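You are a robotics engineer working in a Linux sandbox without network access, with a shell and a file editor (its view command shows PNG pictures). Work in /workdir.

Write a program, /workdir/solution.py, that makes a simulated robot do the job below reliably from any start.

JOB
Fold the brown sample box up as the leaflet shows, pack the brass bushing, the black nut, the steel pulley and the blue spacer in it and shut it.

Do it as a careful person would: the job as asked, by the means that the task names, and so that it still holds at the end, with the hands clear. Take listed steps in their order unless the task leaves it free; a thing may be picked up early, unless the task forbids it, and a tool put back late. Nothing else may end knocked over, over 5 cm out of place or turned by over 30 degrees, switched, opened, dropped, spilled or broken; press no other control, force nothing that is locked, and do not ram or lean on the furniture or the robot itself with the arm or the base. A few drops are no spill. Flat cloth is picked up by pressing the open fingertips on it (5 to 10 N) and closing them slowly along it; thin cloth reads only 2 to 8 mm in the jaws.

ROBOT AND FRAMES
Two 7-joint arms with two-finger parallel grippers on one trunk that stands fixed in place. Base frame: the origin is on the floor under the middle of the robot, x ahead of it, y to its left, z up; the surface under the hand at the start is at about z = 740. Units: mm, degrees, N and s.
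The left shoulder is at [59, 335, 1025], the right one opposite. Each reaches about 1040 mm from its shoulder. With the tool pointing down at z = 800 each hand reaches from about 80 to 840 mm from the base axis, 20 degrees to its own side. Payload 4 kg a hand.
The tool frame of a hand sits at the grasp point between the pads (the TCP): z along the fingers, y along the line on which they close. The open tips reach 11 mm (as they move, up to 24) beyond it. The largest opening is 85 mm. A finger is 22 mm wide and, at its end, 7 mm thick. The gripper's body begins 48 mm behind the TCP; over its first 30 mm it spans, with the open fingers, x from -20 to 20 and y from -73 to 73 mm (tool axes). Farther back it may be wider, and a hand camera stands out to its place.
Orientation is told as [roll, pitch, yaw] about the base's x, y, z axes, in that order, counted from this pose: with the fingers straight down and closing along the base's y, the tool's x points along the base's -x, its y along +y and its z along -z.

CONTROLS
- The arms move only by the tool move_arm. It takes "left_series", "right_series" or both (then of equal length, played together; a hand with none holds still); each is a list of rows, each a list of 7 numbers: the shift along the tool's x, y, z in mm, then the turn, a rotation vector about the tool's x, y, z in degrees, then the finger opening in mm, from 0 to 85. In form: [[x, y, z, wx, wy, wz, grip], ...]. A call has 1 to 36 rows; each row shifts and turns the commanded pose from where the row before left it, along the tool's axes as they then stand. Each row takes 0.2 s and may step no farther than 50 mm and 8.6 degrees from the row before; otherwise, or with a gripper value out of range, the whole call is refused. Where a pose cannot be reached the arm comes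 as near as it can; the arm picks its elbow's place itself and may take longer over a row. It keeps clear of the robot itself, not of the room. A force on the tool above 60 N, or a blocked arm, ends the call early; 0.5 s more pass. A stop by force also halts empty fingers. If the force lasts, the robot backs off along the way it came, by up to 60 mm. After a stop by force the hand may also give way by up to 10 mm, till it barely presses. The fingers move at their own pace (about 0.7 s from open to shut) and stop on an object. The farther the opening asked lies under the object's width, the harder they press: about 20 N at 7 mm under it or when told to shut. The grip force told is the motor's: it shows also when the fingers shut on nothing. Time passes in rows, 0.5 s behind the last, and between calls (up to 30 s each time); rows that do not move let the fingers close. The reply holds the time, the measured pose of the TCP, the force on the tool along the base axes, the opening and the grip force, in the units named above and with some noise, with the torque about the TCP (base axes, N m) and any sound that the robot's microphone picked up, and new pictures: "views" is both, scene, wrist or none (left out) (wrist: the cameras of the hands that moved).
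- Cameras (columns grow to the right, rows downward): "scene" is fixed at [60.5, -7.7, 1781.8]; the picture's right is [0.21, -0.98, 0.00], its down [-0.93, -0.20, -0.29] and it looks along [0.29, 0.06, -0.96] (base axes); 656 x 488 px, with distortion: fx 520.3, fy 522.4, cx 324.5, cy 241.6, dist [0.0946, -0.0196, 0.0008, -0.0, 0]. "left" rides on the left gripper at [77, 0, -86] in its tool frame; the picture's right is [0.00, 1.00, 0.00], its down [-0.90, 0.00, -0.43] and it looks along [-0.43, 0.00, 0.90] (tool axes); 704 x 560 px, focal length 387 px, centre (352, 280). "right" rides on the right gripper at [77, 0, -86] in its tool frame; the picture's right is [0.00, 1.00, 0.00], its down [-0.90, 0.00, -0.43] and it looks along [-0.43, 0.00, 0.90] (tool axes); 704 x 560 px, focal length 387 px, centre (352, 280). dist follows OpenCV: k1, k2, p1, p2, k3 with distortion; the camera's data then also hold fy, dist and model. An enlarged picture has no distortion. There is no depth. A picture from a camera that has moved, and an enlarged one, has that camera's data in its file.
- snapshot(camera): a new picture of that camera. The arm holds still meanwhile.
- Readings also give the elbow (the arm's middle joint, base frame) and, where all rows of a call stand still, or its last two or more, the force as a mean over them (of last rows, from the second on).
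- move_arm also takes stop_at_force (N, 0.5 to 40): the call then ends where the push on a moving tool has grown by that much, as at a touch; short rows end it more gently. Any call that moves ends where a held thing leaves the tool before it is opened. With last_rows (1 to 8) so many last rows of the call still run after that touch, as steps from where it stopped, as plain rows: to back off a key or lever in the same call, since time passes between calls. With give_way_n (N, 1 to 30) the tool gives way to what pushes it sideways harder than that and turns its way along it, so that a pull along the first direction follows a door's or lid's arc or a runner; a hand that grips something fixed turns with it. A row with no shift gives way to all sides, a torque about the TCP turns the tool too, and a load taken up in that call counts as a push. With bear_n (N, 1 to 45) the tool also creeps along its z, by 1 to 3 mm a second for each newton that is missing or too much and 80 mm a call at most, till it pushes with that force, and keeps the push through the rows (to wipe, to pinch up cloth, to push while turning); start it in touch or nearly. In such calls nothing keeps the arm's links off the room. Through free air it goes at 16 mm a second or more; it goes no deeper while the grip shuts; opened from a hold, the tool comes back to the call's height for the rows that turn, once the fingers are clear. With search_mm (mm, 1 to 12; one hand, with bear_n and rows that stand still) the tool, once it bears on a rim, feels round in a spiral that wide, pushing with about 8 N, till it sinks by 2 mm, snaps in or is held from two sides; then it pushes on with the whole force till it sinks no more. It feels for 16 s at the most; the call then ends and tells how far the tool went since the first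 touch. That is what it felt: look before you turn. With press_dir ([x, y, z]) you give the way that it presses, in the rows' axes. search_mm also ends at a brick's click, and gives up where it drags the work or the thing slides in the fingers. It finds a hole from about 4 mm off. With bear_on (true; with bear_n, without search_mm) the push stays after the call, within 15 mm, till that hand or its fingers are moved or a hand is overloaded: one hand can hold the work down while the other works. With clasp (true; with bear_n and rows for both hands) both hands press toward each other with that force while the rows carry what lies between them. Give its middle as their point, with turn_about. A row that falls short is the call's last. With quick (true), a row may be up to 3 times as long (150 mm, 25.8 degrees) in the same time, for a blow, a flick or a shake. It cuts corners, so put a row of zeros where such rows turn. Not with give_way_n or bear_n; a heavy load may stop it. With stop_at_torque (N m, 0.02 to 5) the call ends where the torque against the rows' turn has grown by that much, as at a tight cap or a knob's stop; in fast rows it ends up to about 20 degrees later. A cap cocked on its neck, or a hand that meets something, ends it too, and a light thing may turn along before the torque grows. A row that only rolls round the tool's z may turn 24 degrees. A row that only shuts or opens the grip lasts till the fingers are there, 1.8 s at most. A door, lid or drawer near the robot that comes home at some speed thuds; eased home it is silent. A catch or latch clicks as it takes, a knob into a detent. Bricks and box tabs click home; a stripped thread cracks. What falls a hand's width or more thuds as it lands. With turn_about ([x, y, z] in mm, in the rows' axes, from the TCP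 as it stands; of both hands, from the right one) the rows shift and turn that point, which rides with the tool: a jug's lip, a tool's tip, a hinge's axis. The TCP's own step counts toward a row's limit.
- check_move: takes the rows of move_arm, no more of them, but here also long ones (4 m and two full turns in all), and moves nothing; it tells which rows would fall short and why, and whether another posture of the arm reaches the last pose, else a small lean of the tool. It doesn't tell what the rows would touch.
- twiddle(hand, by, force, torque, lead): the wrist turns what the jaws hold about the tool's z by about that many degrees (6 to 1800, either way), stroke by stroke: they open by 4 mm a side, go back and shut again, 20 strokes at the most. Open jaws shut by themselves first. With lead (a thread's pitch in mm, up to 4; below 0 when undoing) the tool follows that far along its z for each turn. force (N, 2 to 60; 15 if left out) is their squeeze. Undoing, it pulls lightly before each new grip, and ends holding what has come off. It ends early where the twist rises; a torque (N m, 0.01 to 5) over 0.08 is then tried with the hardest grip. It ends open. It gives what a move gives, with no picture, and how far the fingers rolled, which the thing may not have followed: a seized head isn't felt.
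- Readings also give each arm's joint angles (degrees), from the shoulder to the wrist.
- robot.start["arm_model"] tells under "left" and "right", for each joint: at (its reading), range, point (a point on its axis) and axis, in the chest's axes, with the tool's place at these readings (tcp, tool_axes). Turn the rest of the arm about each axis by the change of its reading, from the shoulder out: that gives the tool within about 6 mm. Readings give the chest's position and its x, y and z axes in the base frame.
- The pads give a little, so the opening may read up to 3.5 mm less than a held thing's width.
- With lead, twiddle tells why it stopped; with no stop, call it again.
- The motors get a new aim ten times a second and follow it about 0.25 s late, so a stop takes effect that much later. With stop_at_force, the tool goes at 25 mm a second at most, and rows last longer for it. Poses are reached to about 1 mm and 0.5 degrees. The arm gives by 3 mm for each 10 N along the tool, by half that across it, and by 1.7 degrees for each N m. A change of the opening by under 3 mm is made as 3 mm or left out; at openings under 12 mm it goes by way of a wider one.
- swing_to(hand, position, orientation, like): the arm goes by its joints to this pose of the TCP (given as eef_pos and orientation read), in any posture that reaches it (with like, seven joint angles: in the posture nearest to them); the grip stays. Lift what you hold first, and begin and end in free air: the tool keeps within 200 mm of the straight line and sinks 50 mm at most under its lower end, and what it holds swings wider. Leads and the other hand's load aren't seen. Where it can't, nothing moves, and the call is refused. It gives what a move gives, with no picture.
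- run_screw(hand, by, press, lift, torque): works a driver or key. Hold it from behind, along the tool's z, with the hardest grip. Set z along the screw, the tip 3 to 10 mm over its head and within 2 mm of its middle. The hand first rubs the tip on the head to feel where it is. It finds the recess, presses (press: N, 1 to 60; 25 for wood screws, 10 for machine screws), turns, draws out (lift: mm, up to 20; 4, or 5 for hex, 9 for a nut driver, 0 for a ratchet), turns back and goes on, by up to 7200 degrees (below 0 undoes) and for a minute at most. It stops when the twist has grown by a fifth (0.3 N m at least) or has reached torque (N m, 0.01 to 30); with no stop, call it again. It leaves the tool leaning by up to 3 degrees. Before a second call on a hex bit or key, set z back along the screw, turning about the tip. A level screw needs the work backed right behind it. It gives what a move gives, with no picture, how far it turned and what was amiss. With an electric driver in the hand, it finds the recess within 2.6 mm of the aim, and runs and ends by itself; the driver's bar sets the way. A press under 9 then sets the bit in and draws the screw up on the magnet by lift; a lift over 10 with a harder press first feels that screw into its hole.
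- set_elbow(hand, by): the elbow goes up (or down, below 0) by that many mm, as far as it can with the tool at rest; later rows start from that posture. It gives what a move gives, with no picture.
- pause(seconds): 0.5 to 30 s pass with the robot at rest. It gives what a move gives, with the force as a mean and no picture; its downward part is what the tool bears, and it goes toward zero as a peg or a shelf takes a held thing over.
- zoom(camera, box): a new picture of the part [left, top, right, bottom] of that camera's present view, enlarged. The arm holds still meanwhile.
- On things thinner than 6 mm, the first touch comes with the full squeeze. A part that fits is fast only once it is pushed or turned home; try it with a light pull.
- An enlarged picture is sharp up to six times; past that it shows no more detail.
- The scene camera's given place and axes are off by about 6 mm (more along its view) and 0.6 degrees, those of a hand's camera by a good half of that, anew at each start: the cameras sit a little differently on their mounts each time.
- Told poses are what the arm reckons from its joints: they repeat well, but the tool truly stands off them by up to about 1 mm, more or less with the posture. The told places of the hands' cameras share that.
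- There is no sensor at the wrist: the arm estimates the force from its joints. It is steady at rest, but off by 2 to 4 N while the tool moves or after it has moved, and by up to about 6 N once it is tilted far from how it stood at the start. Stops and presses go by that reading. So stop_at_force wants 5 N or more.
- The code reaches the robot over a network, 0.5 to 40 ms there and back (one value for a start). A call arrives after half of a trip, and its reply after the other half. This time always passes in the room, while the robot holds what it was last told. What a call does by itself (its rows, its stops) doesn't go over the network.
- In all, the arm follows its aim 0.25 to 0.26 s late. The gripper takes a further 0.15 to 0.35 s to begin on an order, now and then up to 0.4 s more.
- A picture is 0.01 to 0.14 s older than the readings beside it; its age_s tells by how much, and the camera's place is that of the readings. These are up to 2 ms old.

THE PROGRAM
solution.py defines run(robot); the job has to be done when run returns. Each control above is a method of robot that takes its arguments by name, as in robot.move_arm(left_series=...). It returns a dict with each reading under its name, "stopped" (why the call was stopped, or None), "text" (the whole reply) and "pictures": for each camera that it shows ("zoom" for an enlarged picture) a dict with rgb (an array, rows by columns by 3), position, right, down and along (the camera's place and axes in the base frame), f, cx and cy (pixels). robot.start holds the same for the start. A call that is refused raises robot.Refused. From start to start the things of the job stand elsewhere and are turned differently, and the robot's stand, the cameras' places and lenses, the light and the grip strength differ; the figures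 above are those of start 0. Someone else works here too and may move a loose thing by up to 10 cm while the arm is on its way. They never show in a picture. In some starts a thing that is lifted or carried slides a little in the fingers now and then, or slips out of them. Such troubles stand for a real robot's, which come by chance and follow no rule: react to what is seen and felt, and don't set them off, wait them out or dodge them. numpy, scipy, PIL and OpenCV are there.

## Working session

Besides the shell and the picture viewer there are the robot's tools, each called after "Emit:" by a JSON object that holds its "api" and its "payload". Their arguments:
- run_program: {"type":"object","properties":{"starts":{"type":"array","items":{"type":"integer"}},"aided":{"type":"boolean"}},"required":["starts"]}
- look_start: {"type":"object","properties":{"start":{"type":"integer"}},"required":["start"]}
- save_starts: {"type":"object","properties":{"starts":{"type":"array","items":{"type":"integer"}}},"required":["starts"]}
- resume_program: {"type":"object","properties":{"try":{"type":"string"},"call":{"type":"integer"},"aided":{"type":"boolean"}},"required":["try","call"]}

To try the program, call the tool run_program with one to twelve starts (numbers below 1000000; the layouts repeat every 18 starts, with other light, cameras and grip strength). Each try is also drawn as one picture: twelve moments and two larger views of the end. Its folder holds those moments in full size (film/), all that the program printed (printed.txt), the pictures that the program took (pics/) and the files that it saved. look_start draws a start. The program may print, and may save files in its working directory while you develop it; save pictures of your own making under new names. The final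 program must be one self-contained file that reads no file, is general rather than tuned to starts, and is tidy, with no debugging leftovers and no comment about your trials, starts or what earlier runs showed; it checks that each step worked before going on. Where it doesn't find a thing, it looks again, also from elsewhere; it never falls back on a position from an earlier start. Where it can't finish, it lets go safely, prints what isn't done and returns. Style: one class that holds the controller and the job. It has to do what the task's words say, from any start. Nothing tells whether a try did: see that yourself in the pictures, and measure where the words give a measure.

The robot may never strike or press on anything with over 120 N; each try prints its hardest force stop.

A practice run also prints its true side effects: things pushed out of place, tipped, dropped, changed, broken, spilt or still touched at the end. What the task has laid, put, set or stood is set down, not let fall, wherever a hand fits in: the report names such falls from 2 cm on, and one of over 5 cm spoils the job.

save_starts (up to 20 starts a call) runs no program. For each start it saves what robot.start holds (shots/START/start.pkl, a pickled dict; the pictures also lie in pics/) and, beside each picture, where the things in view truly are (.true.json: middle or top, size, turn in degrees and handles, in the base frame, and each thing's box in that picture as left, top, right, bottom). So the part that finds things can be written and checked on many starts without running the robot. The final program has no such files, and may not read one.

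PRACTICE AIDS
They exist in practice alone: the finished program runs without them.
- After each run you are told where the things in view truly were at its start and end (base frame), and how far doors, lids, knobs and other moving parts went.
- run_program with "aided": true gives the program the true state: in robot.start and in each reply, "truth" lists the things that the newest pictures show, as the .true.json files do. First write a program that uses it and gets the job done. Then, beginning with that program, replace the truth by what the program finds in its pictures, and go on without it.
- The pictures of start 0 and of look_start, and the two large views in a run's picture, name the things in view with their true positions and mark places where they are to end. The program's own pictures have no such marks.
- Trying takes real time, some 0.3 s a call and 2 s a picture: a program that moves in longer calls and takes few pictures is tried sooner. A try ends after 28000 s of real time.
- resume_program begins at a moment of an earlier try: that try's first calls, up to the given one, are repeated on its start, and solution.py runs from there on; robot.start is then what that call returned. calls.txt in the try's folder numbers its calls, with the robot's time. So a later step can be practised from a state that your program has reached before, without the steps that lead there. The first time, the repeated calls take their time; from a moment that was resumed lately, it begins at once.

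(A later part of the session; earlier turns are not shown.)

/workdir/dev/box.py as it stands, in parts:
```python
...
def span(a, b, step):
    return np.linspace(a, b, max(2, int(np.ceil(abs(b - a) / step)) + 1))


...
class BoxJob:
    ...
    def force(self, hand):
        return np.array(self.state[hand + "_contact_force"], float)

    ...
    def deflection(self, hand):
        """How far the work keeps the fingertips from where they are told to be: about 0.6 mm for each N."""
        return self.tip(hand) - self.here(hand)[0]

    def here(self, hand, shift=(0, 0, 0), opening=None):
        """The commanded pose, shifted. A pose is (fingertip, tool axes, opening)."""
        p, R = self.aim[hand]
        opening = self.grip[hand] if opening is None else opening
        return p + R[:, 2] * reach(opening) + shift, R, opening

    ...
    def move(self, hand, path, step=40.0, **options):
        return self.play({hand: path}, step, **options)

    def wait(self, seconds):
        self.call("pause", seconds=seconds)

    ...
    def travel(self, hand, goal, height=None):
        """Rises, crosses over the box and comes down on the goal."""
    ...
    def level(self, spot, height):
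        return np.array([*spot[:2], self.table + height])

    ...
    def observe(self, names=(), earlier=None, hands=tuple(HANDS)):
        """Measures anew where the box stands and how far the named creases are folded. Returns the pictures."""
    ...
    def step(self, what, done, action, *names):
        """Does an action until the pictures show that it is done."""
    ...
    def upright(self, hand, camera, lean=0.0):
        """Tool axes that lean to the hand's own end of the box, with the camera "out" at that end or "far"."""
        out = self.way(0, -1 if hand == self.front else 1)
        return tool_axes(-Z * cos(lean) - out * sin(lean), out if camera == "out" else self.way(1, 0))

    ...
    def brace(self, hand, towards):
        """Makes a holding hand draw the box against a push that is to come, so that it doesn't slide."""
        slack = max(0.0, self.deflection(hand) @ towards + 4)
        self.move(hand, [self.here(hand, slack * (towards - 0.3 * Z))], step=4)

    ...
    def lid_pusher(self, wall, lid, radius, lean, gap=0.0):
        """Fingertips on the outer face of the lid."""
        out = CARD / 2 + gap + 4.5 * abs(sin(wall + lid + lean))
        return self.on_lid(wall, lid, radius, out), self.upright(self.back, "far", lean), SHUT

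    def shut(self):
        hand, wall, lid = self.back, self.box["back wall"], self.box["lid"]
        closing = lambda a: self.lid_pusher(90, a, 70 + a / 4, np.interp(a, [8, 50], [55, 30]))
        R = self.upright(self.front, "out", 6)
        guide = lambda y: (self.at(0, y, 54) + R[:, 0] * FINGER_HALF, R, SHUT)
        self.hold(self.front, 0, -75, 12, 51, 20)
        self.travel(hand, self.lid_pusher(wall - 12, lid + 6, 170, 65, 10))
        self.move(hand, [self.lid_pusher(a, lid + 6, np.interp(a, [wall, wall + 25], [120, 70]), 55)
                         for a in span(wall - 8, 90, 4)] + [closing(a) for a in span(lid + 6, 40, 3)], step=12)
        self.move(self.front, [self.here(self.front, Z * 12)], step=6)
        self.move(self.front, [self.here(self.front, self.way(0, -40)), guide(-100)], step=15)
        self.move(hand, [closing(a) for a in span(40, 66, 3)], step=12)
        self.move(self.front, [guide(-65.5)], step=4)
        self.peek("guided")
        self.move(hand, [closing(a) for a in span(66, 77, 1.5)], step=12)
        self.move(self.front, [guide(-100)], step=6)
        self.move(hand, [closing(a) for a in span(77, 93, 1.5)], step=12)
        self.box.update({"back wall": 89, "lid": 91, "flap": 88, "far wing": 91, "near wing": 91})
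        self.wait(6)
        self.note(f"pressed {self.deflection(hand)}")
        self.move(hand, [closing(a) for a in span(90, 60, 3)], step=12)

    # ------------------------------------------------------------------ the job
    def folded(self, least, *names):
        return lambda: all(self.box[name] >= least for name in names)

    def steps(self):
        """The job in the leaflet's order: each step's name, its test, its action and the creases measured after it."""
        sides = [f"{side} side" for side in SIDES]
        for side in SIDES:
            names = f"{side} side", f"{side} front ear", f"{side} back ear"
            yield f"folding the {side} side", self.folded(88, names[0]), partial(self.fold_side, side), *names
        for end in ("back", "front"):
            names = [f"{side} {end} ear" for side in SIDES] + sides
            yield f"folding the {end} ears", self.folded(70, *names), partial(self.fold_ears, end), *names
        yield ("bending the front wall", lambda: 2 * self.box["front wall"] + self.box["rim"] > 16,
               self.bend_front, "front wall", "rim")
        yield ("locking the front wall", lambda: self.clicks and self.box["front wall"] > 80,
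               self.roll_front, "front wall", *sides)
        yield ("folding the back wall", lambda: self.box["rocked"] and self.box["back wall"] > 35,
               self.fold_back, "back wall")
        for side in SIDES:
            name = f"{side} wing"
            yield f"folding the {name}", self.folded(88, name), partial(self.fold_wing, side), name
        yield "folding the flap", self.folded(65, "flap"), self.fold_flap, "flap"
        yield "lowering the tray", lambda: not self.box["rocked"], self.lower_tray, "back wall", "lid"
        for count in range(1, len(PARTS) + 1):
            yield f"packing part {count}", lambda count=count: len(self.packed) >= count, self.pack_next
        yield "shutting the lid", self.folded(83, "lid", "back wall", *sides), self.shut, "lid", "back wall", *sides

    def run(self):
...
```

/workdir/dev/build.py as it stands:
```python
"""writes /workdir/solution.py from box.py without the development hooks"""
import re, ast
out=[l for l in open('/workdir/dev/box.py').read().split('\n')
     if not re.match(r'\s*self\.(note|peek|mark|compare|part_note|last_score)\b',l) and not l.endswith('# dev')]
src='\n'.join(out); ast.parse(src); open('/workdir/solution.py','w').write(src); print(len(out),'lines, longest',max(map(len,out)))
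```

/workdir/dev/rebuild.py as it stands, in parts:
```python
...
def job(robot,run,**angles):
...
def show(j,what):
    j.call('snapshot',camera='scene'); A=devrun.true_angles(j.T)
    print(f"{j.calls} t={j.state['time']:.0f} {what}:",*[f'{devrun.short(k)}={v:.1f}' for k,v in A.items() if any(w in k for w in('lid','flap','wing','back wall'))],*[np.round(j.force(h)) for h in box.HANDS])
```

```bash
cd /workdir/dev; python - <<'E'
s=open('box.py').read()
def rep(a,b):
    global s
    assert s.count(a)==1,a; s=s.replace(a,b)
rep("""        slack = max(0.0, self.deflection(hand) @ towards + 4)
""","""        slack = np.clip(6 + self.force(hand) @ towards, 4, 14)
""")
rep("""    def shut(self):
        hand, wall, lid = self.back, self.box["back wall"], self.box["lid"]
        closing = lambda a: self.lid_pusher(90, a, 70 + a / 4, np.interp(a, [8, 50], [55, 30]))
""","""    def closing(self, first, last, step):
        \"\"\"The way of the fingertips on the lid between these two angles, with the back wall upright.\"\"\"
        return [self.lid_pusher(90, a, 70 + a / 4, np.interp(a, [8, 50], [55, 30])) for a in span(first, last, step)]

    def shut(self):
        \"\"\"Pushes the lid over while the other hand guides the flap in behind the front wall.\"\"\"
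        hand, wall, lid = self.back, self.box["back wall"], self.box["lid"]
""")
rep("""[closing(a) for a in span(lid + 6, 40, 3)]""","self.closing(lid + 6, 40, 3)")
rep("""[closing(a) for a in span(40, 66, 3)]""","self.closing(40, 66, 3)")
rep("""[closing(a) for a in span(66, 77, 1.5)]""","self.closing(66, 77, 1.5)")
rep("""[closing(a) for a in span(77, 93, 1.5)]""","self.closing(77, 93, 1.5)")
rep("""        self.move(hand, [closing(a) for a in span(90, 60, 3)], step=12)
""","""        self.move(hand, self.closing(91, 78, 2), step=12)
        self.level_lid()

    def level_lid(self):
        \"\"\"Presses the lid level. When it is first let go, the back wall settles and the lid rises with it.\"\"\"
        path = self.closing(78, 90, 1.5)
        if self.here(self.back)[0][2] > self.table + 120:
            self.travel(self.back, path[0])
        self.move(self.back, path, step=12)
        self.wait(3)
        self.move(self.back, self.closing(89, 60, 3), step=12)
""")
rep("""        yield "shutting the lid", self.folded(83, "lid", "back wall", *sides), self.shut, "lid", "back wall", *sides
""","""        names = ["lid", "back wall", *sides]
        yield "shutting the lid", self.folded(80, *names), self.shut, *names
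        yield "levelling the lid", lambda: self.box["lid"] + self.box["back wall"] > 174, self.level_lid, *names
""")
open('box.py','w').write(s)
E
grep -n "names" box.py | sed -n '/yield/p'
cd ..; cat > solution.py <<'E'
import sys; sys.path.insert(0,'/workdir/dev')
import rebuild as RB, box
def run(robot):
    j=RB.job(robot,'068_start50',**RB.READY); j.clicks=1; j.note=lambda w:None
    j.box.update(x=493.6,y=-33.6,yaw=2.3)
    j.observe(['back wall','lid','flap','far wing','near wing'])
    S=list(j.steps())
    j.step(*S[-2]); RB.show(j,'shut'); print(j.box['lid'],j.box['back wall'])
    j.level_lid(); j.observe(S[-1][3:]); RB.show(j,'levelled'); print(j.box['lid'],j.box['back wall'])
    j.wait(30); RB.show(j,'waited')
E
```

```text
1152:            yield f"folding the {side} side", self.folded(88, names[0]), partial(self.fold_side, side), *names
1155:            yield f"folding the {end} ears", self.folded(70, *names), partial(self.fold_ears, end), *names
1170:        yield "shutting the lid", self.folded(80, *names), self.shut, *names
1171:        yield "levelling the lid", lambda: self.box["lid"] + self.box["back wall"] > 174, self.level_lid, *names
```

Emit:
{"api": "resume_program", "payload": {"try": "068_start50", "call": 542, "aided": true}}

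```text
start 50: the program crashed; ended at 1238 s after 2 calls; force stops 0; side effects: none; picture: runs/074_start50/film.png
truly, at the start (base frame, mm): brown sample box middle [499.0, -65.0, 741.0], turned 17.0 degrees; brass bushing middle [579.0, 277.0, 750.0], turned -112.0 degrees; brown sample box inside top [498.0, -63.0, 743.0], turned 17.0 degrees; black nut middle [429.0, 333.0, 748.0], turned -174.0 degrees; steel pulley middle [613.0, -265.0, 749.0], turned -92.0 degrees; blue spacer middle [750.0, -359.0, 749.0], turned 153.0 degrees; brown sample box wall top middle [537.0, -187.0, 741.0], turned to -0.0 degrees (shut 90.0, open 0.0); brown sample box inner wall middle [545.0, -213.0, 741.0], turned to 0.0 degrees (shut 90.0, open 0.0); brown sample box front wall middle [529.0, -161.0, 741.0], turned to -0.0 degrees (shut 90.0, open 0.0); brown sample box left front ear middle [429.0, -194.0, 741.0], turned to -0.0 degrees (shut 90.0, open 0.0); brown sample box right front ear middle [630.0, -131.0, 741.0], turned to -0.0 degrees (shut 90.0, open 0.0); brown sample box left side middle [398.0, -96.0, 741.0], turned to -0.0 degrees (shut 90.0, open 0.0); brown sample box right side middle [599.0, -33.0, 741.0], turned to -0.0 degrees (shut 90.0, open 0.0); brown sample box lid flap middle [412.0, 209.0, 741.0], turned to 0.0 degrees (shut 90.0, open 0.0); brown sample box right lid wing middle [530.0, 154.0, 741.0], turned to 0.0 degrees (shut 90.0, open 0.0); brown sample box lid middle [440.0, 122.0, 741.0], turned to 0.0 degrees (shut 90.0, open 0.0)
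truly, at the end (base frame, mm): brown sample box middle [494.0, -34.0, 741.0], turned 2.0 degrees; brass bushing middle [464.0, -61.0, 753.0], turned -105.0 degrees; brown sample box inside top [494.0, -32.0, 743.0], turned 2.0 degrees; black nut middle [525.0, -58.0, 751.0], turned -173.0 degrees; steel pulley middle [462.0, -5.0, 752.0], turned -92.0 degrees; blue spacer middle [524.0, -1.0, 752.0], turned 164.0 degrees; brown sample box lid flap middle [485.0, 170.0, 889.0], turned to 83.4 degrees (shut 90.0, open 0.0); brown sample box left lid wing middle [411.0, 116.0, 839.0], turned to 92.6 degrees (shut 90.0, open 0.0); brown sample box lid middle [487.0, 130.0, 824.0], turned to -0.0 degrees (shut 90.0, open 0.0); brown sample box wall top middle [497.0, -107.0, 790.0], turned to 88.3 degrees (shut 90.0, open 0.0); brown sample box right lid wing middle [563.0, 123.0, 839.0], turned to 95.1 degrees (shut 90.0, open 0.0); brown sample box left front ear middle [445.0, -109.0, 765.0], turned to 89.6 degrees (shut 90.0, open 0.0); brown sample box front wall middle [497.0, -110.0, 766.0], turned to 89.4 degrees (shut 90.0, open 0.0); brown sample box inner wall middle [497.0, -103.0, 766.0], turned to 90.8 degrees (shut 90.0, open 0.0); brown sample box right front ear middle [549.0, -105.0, 765.0], turned to 89.6 degrees (shut 90.0, open 0.0); brown sample box left side middle [412.0, -37.0, 766.0], turned to 90.2 degrees (shut 90.0, open 0.0)
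truly, parts that move: brown sample box wall top turns from 90 (shut) to 0 (open) degrees: -0 at the start, -0 to 88.3 on the way, 88.3 at the end; brown sample box inner wall turns from 90 (shut) to 0 (open) degrees: 0 at the start, 0 to 90.8 on the way, 90.8 at the end; brown sample box front wall turns from 90 (shut) to 0 (open) degrees: -0 at the start, -0 to 89.4 on the way, 89.4 at the end; brown sample box left front ear turns from 90 (shut) to 0 (open) degrees: -0 at the start, -0 to 89.6 on the way, 89.6 at the end; brown sample box right front ear turns from 90 (shut) to 0 (open) degrees: -0 at the start, -0 to 89.6 on the way, 89.6 at the end; brown sample box left side turns from 90 (shut) to 0 (open) degrees: -0 at the start, -0 to 90.2 on the way, 90.2 at the end; brown sample box right side turns from 90 (shut) to 0 (open) degrees: -0 at the start, -0 to -0 on the way, -0 at the end; brown sample box lid flap turns from 90 (shut) to 0 (open) degrees: 0 at the start, 0 to 83.4 on the way, 83.4 at the end
0 edge 292.0 far 710.0 site 462.0 [1.29, 1.12, 0.98, 0.93]:  
Traceback (most recent call last):
  File "solution.py", line 8, in run
    j.step(*S[-2]); RB.show(j,'shut'); print(j.box['lid'],j.box['back wall'])
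    ~~~~~~^^^^^^^^
  File "/workdir/dev/box.py", line 640, in step
    self.mark(what)
    ~~~~~~~~~^^^^^^
  File "/workdir/dev/devrun.py", line 59, in mark
    pickle.dump({k:v for k,v in s.__dict__.items() if k not in('robot','views')},open(s.key(),'wb'))
    ~~~~~~~~~~~^^^^^^^^^^^^^^^^^^^^^^^^^^^^^^^^^^^^^^^^^^^^^^^^^^^^^^^^^^^^^^^^^^^^^^^^^^^^^^^^^^^^^
AttributeError: Can't get local object 'make.<locals>.Dev'
```

```bash
cd /workdir; sed -i 's/j.note=lambda w:None/j.note=j.mark=lambda w:None/' solution.py
```

```text
(no output)
```

Emit:
{"api": "resume_program", "payload": {"try": "068_start50", "call": 542, "aided": true}}

```text
start 50: the program ran to its end; ended at 1361 s after 45 calls; force stops 0; side effects: none; picture: runs/075_start50/film.png
truly, at the start (base frame, mm): brown sample box middle [499.0, -65.0, 741.0], turned 17.0 degrees; brass bushing middle [579.0, 277.0, 750.0], turned -112.0 degrees; brown sample box inside top [498.0, -63.0, 743.0], turned 17.0 degrees; black nut middle [429.0, 333.0, 748.0], turned -174.0 degrees; steel pulley middle [613.0, -265.0, 749.0], turned -92.0 degrees; blue spacer middle [750.0, -359.0, 749.0], turned 153.0 degrees; brown sample box wall top middle [537.0, -187.0, 741.0], turned to -0.0 degrees (shut 90.0, open 0.0); brown sample box inner wall middle [545.0, -213.0, 741.0], turned to 0.0 degrees (shut 90.0, open 0.0); brown sample box front wall middle [529.0, -161.0, 741.0], turned to -0.0 degrees (shut 90.0, open 0.0); brown sample box left front ear middle [429.0, -194.0, 741.0], turned to -0.0 degrees (shut 90.0, open 0.0); brown sample box right front ear middle [630.0, -131.0, 741.0], turned to -0.0 degrees (shut 90.0, open 0.0); brown sample box left side middle [398.0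, -96.0, 741.0], turned to -0.0 degrees (shut 90.0, open 0.0); brown sample box right side middle [599.0, -33.0, 741.0], turned to -0.0 degrees (shut 90.0, open 0.0); brown sample box lid flap middle [412.0, 209.0, 741.0], turned to 0.0 degrees (shut 90.0, open 0.0); brown sample box right lid wing middle [530.0, 154.0, 741.0], turned to 0.0 degrees (shut 90.0, open 0.0); brown sample box lid middle [440.0, 122.0, 741.0], turned to 0.0 degrees (shut 90.0, open 0.0)
truly, at the end (base frame, mm): brown sample box wall top middle [497.0, -107.0, 790.0], turned to 88.4 degrees (shut 90.0, open 0.0); brown sample box lid flap middle [497.0, -99.0, 771.0], turned to 87.4 degrees (shut 90.0, open 0.0); brown sample box front wall middle [497.0, -110.0, 766.0], turned to 89.4 degrees (shut 90.0, open 0.0); brown sample box inner wall middle [497.0, -103.0, 766.0], turned to 90.8 degrees (shut 90.0, open 0.0); brown sample box lid middle [494.0, -26.0, 790.0], turned to 92.2 degrees (shut 90.0, open 0.0); brown sample box left lid wing middle [418.0, -33.0, 772.0], turned to 92.6 degrees (shut 90.0, open 0.0); brown sample box left side middle [413.0, -37.0, 766.0], turned to 90.2 degrees (shut 90.0, open 0.0); brown sample box right lid wing middle [569.0, -26.0, 772.0], turned to 95.0 degrees (shut 90.0, open 0.0); brown sample box right side middle [575.0, -30.0, 766.0], turned to 90.1 degrees (shut 90.0, open 0.0); brown sample box back wall middle [491.0, 44.0, 766.0], turned to 87.4 degrees (shut 90.0, open 0.0)
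truly, parts that move: brown sample box wall top turns from 90 (shut) to 0 (open) degrees: -0 at the start, -0 to 88.4 on the way, 88.4 at the end; brown sample box inner wall turns from 90 (shut) to 0 (open) degrees: 0 at the start, 0 to 90.8 on the way, 90.8 at the end; brown sample box front wall turns from 90 (shut) to 0 (open) degrees: -0 at the start, -0 to 89.6 on the way, 89.4 at the end; brown sample box left front ear turns from 90 (shut) to 0 (open) degrees: -0 at the start, -0 to 89.6 on the way, 89.6 at the end; brown sample box right front ear turns from 90 (shut) to 0 (open) degrees: -0 at the start, -0 to 89.6 on the way, 89.6 at the end; brown sample box left side turns from 90 (shut) to 0 (open) degrees: -0 at the start, -0 to 90.2 on the way, 90.2 at the end; brown sample box right side turns from 90 (shut) to 0 (open) degrees: -0 at the start, -0 to 90.1 on the way, 90.1 at the end; brown sample box lid flap turns from 90 (shut) to 0 (open) degrees: 0 at the start, 0 to 101.4 on the way, 87.4 at the end
0 edge 292.0 far 710.0 site 462.0 [1.29, 1.12, 0.98, 0.93]:  
32 t=1311 shut: flap=87.6 lid=91.9 lw=92.6 rw=95.1 bw=87.4 [-2. -0.  1.] [1. 1. 1.]
87.98215642117616 87.75230897611122
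43 t=1330 levelled: flap=87.4 lid=92.2 lw=92.6 rw=95.0 bw=87.4 [-1. -1.  1.] [1. 1. 2.]
88.03782649953926 87.72851326998894
45 t=1361 waited: flap=87.4 lid=92.2 lw=92.6 rw=95.0 bw=87.4 [-1. -2.  1.] [1. 1. 1.]
```

```bash
cd /workdir; cp dev/box.py dev/box_v7.py; python dev/build.py; md5sum solution.py
```

```text
1170 lines, longest 120
f1ee731756c17dcddfa2b2a7ca739a7f  solution.py
```

Emit:
{"api": "run_program", "payload": {"starts": [60,61,62,63,64,65,66,67,68,69,70,71]}}

```text
start 60: the program ran to its end; ended at 1213 s after 526 calls; force stops 0; side effects: none; picture: runs/076_start60/film.png
truly, at the start (base frame, mm): brown sample box middle [369.0, 33.0, 741.0], turned 159.0 degrees; brass bushing middle [355.0, 335.0, 750.0], turned 171.0 degrees; brown sample box inside top [369.0, 31.0, 743.0], turned 159.0 degrees; black nut middle [504.0, 312.0, 748.0], turned -43.0 degrees; steel pulley middle [564.0, -93.0, 749.0], turned 99.0 degrees; blue spacer middle [462.0, -271.0, 749.0], turned 175.0 degrees; brown sample box left back ear middle [431.0, -99.0, 741.0], turned to 0.0 degrees (shut 90.0, open 0.0); brown sample box inner wall middle [425.0, 177.0, 741.0], turned to 0.0 degrees (shut 90.0, open 0.0); brown sample box left side middle [468.0, -6.0, 741.0], turned to -0.0 degrees (shut 90.0, open 0.0); brown sample box wall top middle [416.0, 152.0, 741.0], turned to -0.0 degrees (shut 90.0, open 0.0); brown sample box back wall middle [333.0, -61.0, 741.0], turned to -0.0 degrees (shut 90.0, open 0.0); brown sample box left lid wing middle [386.0, -188.0, 741.0], turned to 0.0 degrees (shut 90.0, open 0.0); brown sample box front wall middle [406.0, 126.0, 741.0], turned to -0.0 degrees (shut 90.0, open 0.0); brown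 sample box right front ear middle [308.0, 166.0, 741.0], turned to -0.0 degrees (shut 90.0, open 0.0); brown sample box lid middle [298.0, -151.0, 741.0], turned to 0.0 degrees (shut 90.0, open 0.0); brown sample box left front ear middle [505.0, 90.0, 741.0], turned to -0.0 degrees (shut 90.0, open 0.0)
truly, at the end (base frame, mm): brown sample box wall top middle [431.0, 109.0, 790.0], turned to 86.9 degrees (shut 90.0, open 0.0); brown sample box lid flap middle [431.0, 100.0, 771.0], turned to 87.3 degrees (shut 90.0, open 0.0); brown sample box front wall middle [431.0, 112.0, 766.0], turned to 89.4 degrees (shut 90.0, open 0.0); brown sample box inner wall middle [431.0, 105.0, 766.0], turned to 92.3 degrees (shut 90.0, open 0.0); brown sample box lid middle [429.0, 28.0, 790.0], turned to 92.3 degrees (shut 90.0, open 0.0); brown sample box right lid wing middle [353.0, 34.0, 772.0], turned to 92.5 degrees (shut 90.0, open 0.0); brown sample box right side middle [348.0, 38.0, 766.0], turned to 90.5 degrees (shut 90.0, open 0.0); brown sample box left lid wing middle [504.0, 29.0, 772.0], turned to 94.3 degrees (shut 90.0, open 0.0); brown sample box left side middle [510.0, 33.0, 766.0], turned to 90.4 degrees (shut 90.0, open 0.0); brown sample box back wall middle [427.0, -42.0, 766.0], turned to 87.5 degrees (shut 90.0, open 0.0); leaflet middle [734.0, 22.0, 873.0], turned -89.0 degrees
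truly, parts that move: brown sample box left back ear turns from 90 (shut) to 0 (open) degrees: 0 at the start, -74.3 to 160 on the way, 91 at the end; brown sample box inner wall turns from 90 (shut) to 0 (open) degrees: 0 at the start, -0.6 to 100.6 on the way, 92.3 at the end; brown sample box left side turns from 90 (shut) to 0 (open) degrees: -0 at the start, -0 to 159.6 on the way, 90.4 at the end; brown sample box wall top turns from 90 (shut) to 0 (open) degrees: -0 at the start, -0 to 98.5 on the way, 86.9 at the end; brown sample box back wall turns from 90 (shut) to 0 (open) degrees: -0 at the start, -0.1 to 91.1 on the way, 87.5 at the end; brown sample box left lid wing turns from 90 (shut) to 0 (open) degrees: 0 at the start, 0 to 160.4 on the way, 94.3 at the end; brown sample box front wall turns from 90 (shut) to 0 (open) degrees: -0 at the start, -0.1 to 90.7 on the way, 89.4 at the end; brown sample box right front ear turns from 90 (shut) to 0 (open) degrees: -0 at the start, -77.8 to 156.1 on the way, 89.6 at the end
Interrupted while packing part 1: the brass bushing is not in the fingers
The box is folded, packed and shut.

start 61: the program ran to its end; ended at 1191 s after 530 calls; force stops 0; side effects: none; picture: runs/076_start61/film.png
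truly, at the start (base frame, mm): brown sample box middle [492.0, 53.0, 741.0], turned 176.0 degrees; brass bushing middle [339.0, 261.0, 750.0], turned -23.0 degrees; brown sample box inside top [492.0, 51.0, 743.0], turned 176.0 degrees; black nut middle [549.0, 292.0, 748.0], turned 130.0 degrees; steel pulley middle [474.0, -336.0, 749.0], turned 35.0 degrees; blue spacer middle [635.0, -339.0, 749.0], turned 59.0 degrees; brown sample box inner wall middle [504.0, 208.0, 741.0], turned to 0.0 degrees (shut 90.0, open 0.0); brown sample box wall top middle [502.0, 181.0, 741.0], turned to -0.0 degrees (shut 90.0, open 0.0); brown sample box front wall middle [500.0, 154.0, 741.0], turned to -0.0 degrees (shut 90.0, open 0.0); brown sample box left front ear middle [606.0, 147.0, 741.0], turned to -0.0 degrees (shut 90.0, open 0.0); brown sample box right front ear middle [395.0, 163.0, 741.0], turned to -0.0 degrees (shut 90.0, open 0.0); brown sample box lid flap middle [470.0, -233.0, 741.0], turned to 0.0 degrees (shut 90.0, open 0.0); brown sample box lid middle [477.0, -143.0, 741.0], turned to 0.0 degrees (shut 90.0, open 0.0); brown sample box left lid wing middle [572.0, -153.0, 741.0], turned to 0.0 degrees (shut 90.0, open 0.0); brown sample box right lid wing middle [382.0, -138.0, 741.0], turned to 0.0 degrees (shut 90.0, open 0.0); brown sample box left side middle [598.0, 45.0, 741.0], turned to -0.0 degrees (shut 90.0, open 0.0)
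truly, at the end (base frame, mm): brown sample box wall top middle [432.0, 108.0, 790.0], turned to 87.1 degrees (shut 90.0, open 0.0); brown sample box lid flap middle [432.0, 100.0, 771.0], turned to 87.6 degrees (shut 90.0, open 0.0); brown sample box front wall middle [432.0, 111.0, 766.0], turned to 89.4 degrees (shut 90.0, open 0.0); brown sample box inner wall middle [432.0, 104.0, 766.0], turned to 92.0 degrees (shut 90.0, open 0.0); brown sample box lid middle [434.0, 27.0, 790.0], turned to 92.0 degrees (shut 90.0, open 0.0); brown sample box right lid wing middle [358.0, 28.0, 772.0], turned to 92.4 degrees (shut 90.0, open 0.0); brown sample box right side middle [353.0, 32.0, 766.0], turned to 90.5 degrees (shut 90.0, open 0.0); brown sample box left lid wing middle [510.0, 33.0, 772.0], turned to 94.7 degrees (shut 90.0, open 0.0); brown sample box left side middle [515.0, 37.0, 766.0], turned to 90.3 degrees (shut 90.0, open 0.0); brown sample box back wall middle [437.0, -43.0, 766.0], turned to 87.4 degrees (shut 90.0, open 0.0); leaflet middle [754.0, 33.0, 873.0], turned -78.0 degrees
truly, parts that move: brown sample box inner wall turns from 90 (shut) to 0 (open) degrees: 0 at the start, -0.6 to 99.8 on the way, 92 at the end; brown sample box wall top turns from 90 (shut) to 0 (open) degrees: -0 at the start, -0 to 97.7 on the way, 87.1 at the end; brown sample box front wall turns from 90 (shut) to 0 (open) degrees: -0 at the start, -0.1 to 90.7 on the way, 89.4 at the end; brown sample box left front ear turns from 90 (shut) to 0 (open) degrees: -0 at the start, -75.2 to 157.1 on the way, 89.6 at the end; brown sample box right front ear turns from 90 (shut) to 0 (open) degrees: -0 at the start, -76.9 to 158.7 on the way, 89.6 at the end; brown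 sample box lid flap turns from 90 (shut) to 0 (open) degrees: 0 at the start, 0 to 140 on the way, 87.6 at the end; brown sample box lid turns from 90 (shut) to 0 (open) degrees: 0 at the start, -0.2 to 92 on the way, 92 at the end; brown sample box left lid wing turns from 90 (shut) to 0 (open) degrees: 0 at the start, 0 to 160.9 on the way, 94.7 at the end
Interrupted while setting the black nut aside: it has moved
The box is folded, packed and shut.

start 62: the program ran to its end; ended at 1084 s after 448 calls; force stops 0; side effects: none; picture: runs/076_start62/film.png
truly, at the start (base frame, mm): brown sample box middle [383.0, -41.0, 741.0], turned 168.0 degrees; brass bushing middle [578.0, 299.0, 750.0], turned 125.0 degrees; brown sample box inside top [383.0, -43.0, 743.0], turned 168.0 degrees; black nut middle [385.0, 273.0, 748.0], turned -70.0 degrees; steel pulley middle [467.0, -482.0, 749.0], turned 36.0 degrees; blue spacer middle [349.0, -436.0, 749.0], turned -111.0 degrees; brown sample box inner wall middle [416.0, 111.0, 741.0], turned to 0.0 degrees (shut 90.0, open 0.0); brown sample box left front ear middle [508.0, 37.0, 741.0], turned to -0.0 degrees (shut 90.0, open 0.0); brown sample box wall top middle [410.0, 84.0, 741.0], turned to -0.0 degrees (shut 90.0, open 0.0); brown sample box front wall middle [404.0, 58.0, 741.0], turned to -0.0 degrees (shut 90.0, open 0.0); brown sample box left lid wing middle [435.0, -256.0, 741.0], turned to 0.0 degrees (shut 90.0, open 0.0); leaflet middle [742.0, 6.0, 873.0], turned -105.0 degrees; brown sample box left back ear middle [466.0, -161.0, 741.0], turned to 0.0 degrees (shut 90.0, open 0.0); brown sample box lid middle [343.0, -233.0, 741.0], turned to 0.0 degrees (shut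 90.0, open 0.0); brown sample box right front ear middle [301.0, 81.0, 741.0], turned to -0.0 degrees (shut 90.0, open 0.0); brown sample box left side middle [487.0, -63.0, 741.0], turned to -0.0 degrees (shut 90.0, open 0.0)
truly, at the end (base frame, mm): brown sample box wall top middle [400.0, 117.0, 790.0], turned to 87.7 degrees (shut 90.0, open 0.0); brown sample box lid flap middle [400.0, 109.0, 771.0], turned to 87.4 degrees (shut 90.0, open 0.0); brown sample box front wall middle [400.0, 120.0, 766.0], turned to 89.4 degrees (shut 90.0, open 0.0); brown sample box inner wall middle [400.0, 113.0, 766.0], turned to 91.4 degrees (shut 90.0, open 0.0); brown sample box lid middle [402.0, 36.0, 790.0], turned to 92.2 degrees (shut 90.0, open 0.0); brown sample box right lid wing middle [325.0, 38.0, 772.0], turned to 92.8 degrees (shut 90.0, open 0.0); brown sample box right side middle [320.0, 42.0, 766.0], turned to 90.3 degrees (shut 90.0, open 0.0); brown sample box left lid wing middle [477.0, 41.0, 772.0], turned to 94.6 degrees (shut 90.0, open 0.0); brown sample box left side middle [483.0, 45.0, 766.0], turned to 89.8 degrees (shut 90.0, open 0.0); brown sample box back wall middle [403.0, -34.0, 766.0], turned to 87.5 degrees (shut 90.0, open 0.0)
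truly, parts that move: brown sample box inner wall turns from 90 (shut) to 0 (open) degrees: 0 at the start, -0.7 to 98.5 on the way, 91.4 at the end; brown sample box left front ear turns from 90 (shut) to 0 (open) degrees: -0 at the start, -74 to 154.3 on the way, 89.6 at the end; brown sample box wall top turns from 90 (shut) to 0 (open) degrees: -0 at the start, -0.5 to 97.9 on the way, 87.7 at the end; brown sample box front wall turns from 90 (shut) to 0 (open) degrees: -0 at the start, -0.2 to 90.6 on the way, 89.4 at the end; brown sample box left lid wing turns from 90 (shut) to 0 (open) degrees: 0 at the start, 0 to 160.8 on the way, 94.6 at the end; brown sample box left back ear turns from 90 (shut) to 0 (open) degrees: 0 at the start, -74 to 157 on the way, 90.7 at the end; brown sample box lid turns from 90 (shut) to 0 (open) degrees: 0 at the start, -0.2 to 92.2 on the way, 92.2 at the end; brown sample box right front ear turns from 90 (shut) to 0 (open) degrees: -0 at the start, -77.1 to 160 on the way, 89.6 at the end
The box is folded, packed and shut.

start 63: the program ran to its end; ended at 1211 s after 512 calls; force stops 0; side effects: none; picture: runs/076_start63/film.png
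truly, at the start (base frame, mm): brown sample box middle [495.0, 18.0, 741.0], turned 49.0 degrees; brass bushing middle [448.0, 400.0, 750.0], turned -80.0 degrees; brown sample box inside top [494.0, 19.0, 743.0], turned 49.0 degrees; black nut middle [613.0, 204.0, 748.0], turned 17.0 degrees; steel pulley middle [462.0, -340.0, 749.0], turned 170.0 degrees; blue spacer middle [394.0, -164.0, 749.0], turned 41.0 degrees; brown sample box left front ear middle [503.0, -129.0, 741.0], turned to -0.0 degrees (shut 90.0, open 0.0); brown sample box wall top middle [592.0, -66.0, 741.0], turned to -0.0 degrees (shut 90.0, open 0.0); brown sample box inner wall middle [612.0, -84.0, 741.0], turned to 0.0 degrees (shut 90.0, open 0.0); brown sample box front wall middle [571.0, -48.0, 741.0], turned to -0.0 degrees (shut 90.0, open 0.0); brown sample box left side middle [426.0, -62.0, 741.0], turned to 0.0 degrees (shut 90.0, open 0.0); brown sample box right back ear middle [489.0, 163.0, 741.0], turned to 0.0 degrees (shut 90.0, open 0.0); brown sample box right lid wing middle [407.0, 221.0, 741.0], turned to 0.0 degrees (shut 90.0, open 0.0); brown sample box right side middle [564.0, 98.0, 741.0], turned to -0.0 degrees (shut 90.0, open 0.0); brown sample box lid middle [347.0, 147.0, 741.0], turned to -0.0 degrees (shut 90.0, open 0.0); brown sample box back wall middle [419.0, 84.0, 741.0], turned to -0.0 degrees (shut 90.0, open 0.0)
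truly, at the end (base frame, mm): brown sample box wall top middle [478.0, -108.0, 790.0], turned to 88.0 degrees (shut 90.0, open 0.0); brown sample box lid flap middle [478.0, -100.0, 772.0], turned to 87.8 degrees (shut 90.0, open 0.0); brown sample box front wall middle [478.0, -111.0, 766.0], turned to 89.4 degrees (shut 90.0, open 0.0); brown sample box inner wall middle [478.0, -104.0, 766.0], turned to 91.1 degrees (shut 90.0, open 0.0); brown sample box lid middle [478.0, -27.0, 791.0], turned to 91.7 degrees (shut 90.0, open 0.0); brown sample box left lid wing middle [402.0, -30.0, 772.0], turned to 91.7 degrees (shut 90.0, open 0.0); brown sample box left side middle [397.0, -34.0, 766.0], turned to 90.2 degrees (shut 90.0, open 0.0); brown sample box right lid wing middle [554.0, -31.0, 772.0], turned to 93.1 degrees (shut 90.0, open 0.0); brown sample box right side middle [560.0, -35.0, 766.0], turned to 90.2 degrees (shut 90.0, open 0.0); brown sample box back wall middle [479.0, 43.0, 766.0], turned to 87.4 degrees (shut 90.0, open 0.0); leaflet middle [825.0, 180.0, 873.0], turned -96.0 degrees
truly, parts that move: brown sample box left front ear turns from 90 (shut) to 0 (open) degrees: -0 at the start, -78.6 to 159.5 on the way, 89.6 at the end; brown sample box wall top turns from 90 (shut) to 0 (open) degrees: -0 at the start, -0 to 97.5 on the way, 88 at the end; brown sample box inner wall turns from 90 (shut) to 0 (open) degrees: 0 at the start, -0.8 to 100.7 on the way, 91.1 at the end; brown sample box front wall turns from 90 (shut) to 0 (open) degrees: -0 at the start, -0.1 to 90.7 on the way, 89.4 at the end; brown sample box left side turns from 90 (shut) to 0 (open) degrees: 0 at the start, 0 to 160.9 on the way, 90.2 at the end; brown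 sample box right back ear turns from 90 (shut) to 0 (open) degrees: 0 at the start, -73.2 to 159.5 on the way, 92.3 at the end; brown sample box right lid wing turns from 90 (shut) to 0 (open) degrees: 0 at the start, 0 to 158.3 on the way, 93.1 at the end; brown sample box right side turns from 90 (shut) to 0 (open) degrees: -0 at the start, -0 to 159.2 on the way, 90.2 at the end
The box is folded, packed and shut.

start 64: the program ran to its end; ended at 1130 s after 492 calls; force stops 0; side effects: none; picture: runs/076_start64/film.png
truly, at the start (base frame, mm): brown sample box middle [541.0, 52.0, 741.0], turned -173.0 degrees; brass bushing middle [525.0, 303.0, 750.0], turned -129.0 degrees; brown sample box inside top [542.0, 50.0, 743.0], turned -173.0 degrees; black nut middle [615.0, 303.0, 748.0], turned -13.0 degrees; steel pulley middle [457.0, -292.0, 749.0], turned 93.0 degrees; blue spacer middle [495.0, -366.0, 749.0], turned -20.0 degrees; brown sample box inner wall middle [522.0, 206.0, 741.0], turned to 0.0 degrees (shut 90.0, open 0.0); brown sample box wall top middle [525.0, 179.0, 741.0], turned to -0.0 degrees (shut 90.0, open 0.0); brown sample box front wall middle [529.0, 152.0, 741.0], turned to -0.0 degrees (shut 90.0, open 0.0); brown sample box right front ear middle [424.0, 140.0, 741.0], turned to -0.0 degrees (shut 90.0, open 0.0); brown sample box left front ear middle [633.0, 167.0, 741.0], turned to -0.0 degrees (shut 90.0, open 0.0); brown sample box right side middle [437.0, 39.0, 741.0], turned to -0.0 degrees (shut 90.0, open 0.0); brown sample box right lid wing middle [472.0, -158.0, 741.0], turned to 0.0 degrees (shut 90.0, open 0.0); brown sample box right back ear middle [450.0, -61.0, 741.0],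 turned to 0.0 degrees (shut 90.0, open 0.0); brown sample box left side middle [646.0, 66.0, 741.0], turned to -0.0 degrees (shut 90.0, open 0.0); brown sample box lid middle [567.0, -143.0, 741.0], turned to 0.0 degrees (shut 90.0, open 0.0)
truly, at the end (base frame, mm): brown sample box wall top middle [466.0, 104.0, 790.0], turned to 86.5 degrees (shut 90.0, open 0.0); brown sample box lid flap middle [466.0, 96.0, 772.0], turned to 87.7 degrees (shut 90.0, open 0.0); brown sample box front wall middle [466.0, 108.0, 766.0], turned to 89.4 degrees (shut 90.0, open 0.0); brown sample box inner wall middle [466.0, 101.0, 766.0], turned to 92.6 degrees (shut 90.0, open 0.0); brown sample box lid middle [468.0, 24.0, 790.0], turned to 91.8 degrees (shut 90.0, open 0.0); brown sample box right lid wing middle [392.0, 24.0, 772.0], turned to 92.6 degrees (shut 90.0, open 0.0); brown sample box right side middle [387.0, 28.0, 766.0], turned to 90.3 degrees (shut 90.0, open 0.0); brown sample box left lid wing middle [544.0, 30.0, 772.0], turned to 93.2 degrees (shut 90.0, open 0.0); brown sample box left side middle [550.0, 34.0, 766.0], turned to 90.3 degrees (shut 90.0, open 0.0); brown sample box back wall middle [471.0, -47.0, 766.0], turned to 87.4 degrees (shut 90.0, open 0.0); leaflet middle [771.0, 46.0, 873.0], turned -87.0 degrees; black hose plug middle [414.0, -599.0, 748.0], turned -180.0 degrees; blue hose plug middle [458.0, -599.0, 748.0], turned -180.0 degrees
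truly, parts that move: brown sample box inner wall turns from 90 (shut) to 0 (open) degrees: 0 at the start, -0.7 to 99.8 on the way, 92.6 at the end; brown sample box wall top turns from 90 (shut) to 0 (open) degrees: -0 at the start, -0 to 97.4 on the way, 86.5 at the end; brown sample box front wall turns from 90 (shut) to 0 (open) degrees: -0 at the start, -0 to 90.7 on the way, 89.4 at the end; brown sample box right front ear turns from 90 (shut) to 0 (open) degrees: -0 at the start, -78.4 to 158.6 on the way, 89.6 at the end; brown sample box left front ear turns from 90 (shut) to 0 (open) degrees: -0 at the start, -73.6 to 157.9 on the way, 89.6 at the end; brown sample box right side turns from 90 (shut) to 0 (open) degrees: -0 at the start, -0 to 160.8 on the way, 90.3 at the end; brown sample box right lid wing turns from 90 (shut) to 0 (open) degrees: 0 at the start, 0 to 157.4 on the way, 92.6 at the end; brown sample box right back ear turns from 90 (shut) to 0 (open) degrees: 0 at the start, -78.4 to 162.2 on the way, 90.9 at the end
The box is folded, packed and shut.

start 65: the program ran to its end; ended at 1106 s after 470 calls; force stops 0; side effects: none; picture: runs/076_start65/film.png
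truly, at the start (base frame, mm): brown sample box middle [490.0, 133.0, 741.0], turned 162.0 degrees; brass bushing middle [351.0, 317.0, 750.0], turned -76.0 degrees; brown sample box inside top [489.0, 132.0, 743.0], turned 162.0 degrees; black nut middle [551.0, 367.0, 748.0], turned -69.0 degrees; steel pulley middle [437.0, -312.0, 749.0], turned -179.0 degrees; blue spacer middle [580.0, -280.0, 749.0], turned 100.0 degrees; brown sample box left lid wing middle [517.0, -86.0, 741.0], turned to 0.0 degrees (shut 90.0, open 0.0); brown sample box inner wall middle [539.0, 280.0, 741.0], turned to 0.0 degrees (shut 90.0, open 0.0); brown sample box lid flap middle [399.0, -139.0, 741.0], turned to 0.0 degrees (shut 90.0, open 0.0); brown sample box wall top middle [531.0, 255.0, 741.0], turned to -0.0 degrees (shut 90.0, open 0.0); brown sample box lid middle [428.0, -53.0, 741.0], turned to 0.0 degrees (shut 90.0, open 0.0); brown sample box right front ear middle [422.0, 264.0, 741.0], turned to -0.0 degrees (shut 90.0, open 0.0); brown sample box front wall middle [522.0, 229.0, 741.0], turned to -0.0 degrees (shut 90.0, open 0.0); brown sample box left back ear middle [558.0, 5.0, 741.0], turned to 0.0 degrees (shut 90.0, open 0.0); brown sample box left front ear middle [622.0, 197.0, 741.0], turned to -0.0 degrees (shut 90.0, open 0.0); brown sample box back wall middle [458.0, 38.0, 741.0], turned to -0.0 degrees (shut 90.0, open 0.0)
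truly, at the end (base frame, mm): brown sample box wall top middle [452.0, 104.0, 790.0], turned to 87.9 degrees (shut 90.0, open 0.0); brown sample box lid flap middle [452.0, 95.0, 771.0], turned to 87.4 degrees (shut 90.0, open 0.0); brown sample box front wall middle [452.0, 107.0, 766.0], turned to 89.4 degrees (shut 90.0, open 0.0); brown sample box inner wall middle [452.0, 100.0, 766.0], turned to 91.3 degrees (shut 90.0, open 0.0); brown sample box lid middle [451.0, 23.0, 790.0], turned to 92.2 degrees (shut 90.0, open 0.0); brown sample box right lid wing middle [375.0, 27.0, 772.0], turned to 92.8 degrees (shut 90.0, open 0.0); brown sample box right side middle [369.0, 31.0, 766.0], turned to 90.1 degrees (shut 90.0, open 0.0); brown sample box left lid wing middle [527.0, 25.0, 772.0], turned to 93.5 degrees (shut 90.0, open 0.0); brown sample box left side middle [532.0, 29.0, 766.0], turned to 90.2 degrees (shut 90.0, open 0.0); brown sample box back wall middle [449.0, -48.0, 766.0], turned to 87.4 degrees (shut 90.0, open 0.0); black hose plug middle [414.0, -549.0, 748.0], turned -180.0 degrees; red hose plug middle [370.0, -549.0, 748.0], turned -180.0 degrees; blue hose plug middle [458.0, -549.0, 748.0], turned -180.0 degrees; leaflet middle [771.0, 89.0, 873.0], turned -83.0 degrees; green hose plug middle [502.0, -549.0, 748.0], turned -180.0 degrees
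truly, parts that move: brown sample box left lid wing turns from 90 (shut) to 0 (open) degrees: 0 at the start, 0 to 158.9 on the way, 93.5 at the end; brown sample box inner wall turns from 90 (shut) to 0 (open) degrees: 0 at the start, -0.8 to 100.7 on the way, 91.3 at the end; brown sample box lid flap turns from 90 (shut) to 0 (open) degrees: 0 at the start, 0 to 138.8 on the way, 87.4 at the end; brown sample box wall top turns from 90 (shut) to 0 (open) degrees: -0 at the start, -0 to 98.3 on the way, 87.9 at the end; brown sample box lid turns from 90 (shut) to 0 (open) degrees: 0 at the start, -0.2 to 92.2 on the way, 92.2 at the end; brown sample box right front ear turns from 90 (shut) to 0 (open) degrees: -0 at the start, -78.8 to 156.1 on the way, 89.6 at the end; brown sample box front wall turns from 90 (shut) to 0 (open) degrees: -0 at the start, -0 to 90.7 on the way, 89.4 at the end; brown sample box left back ear turns from 90 (shut) to 0 (open) degrees: 0 at the start, -74.9 to 160.6 on the way, 90.6 at the end
The box is folded, packed and shut.

start 66: the program ran to its end; ended at 1147 s after 487 calls; force stops 0; side effects: none; picture: runs/076_start66/film.png
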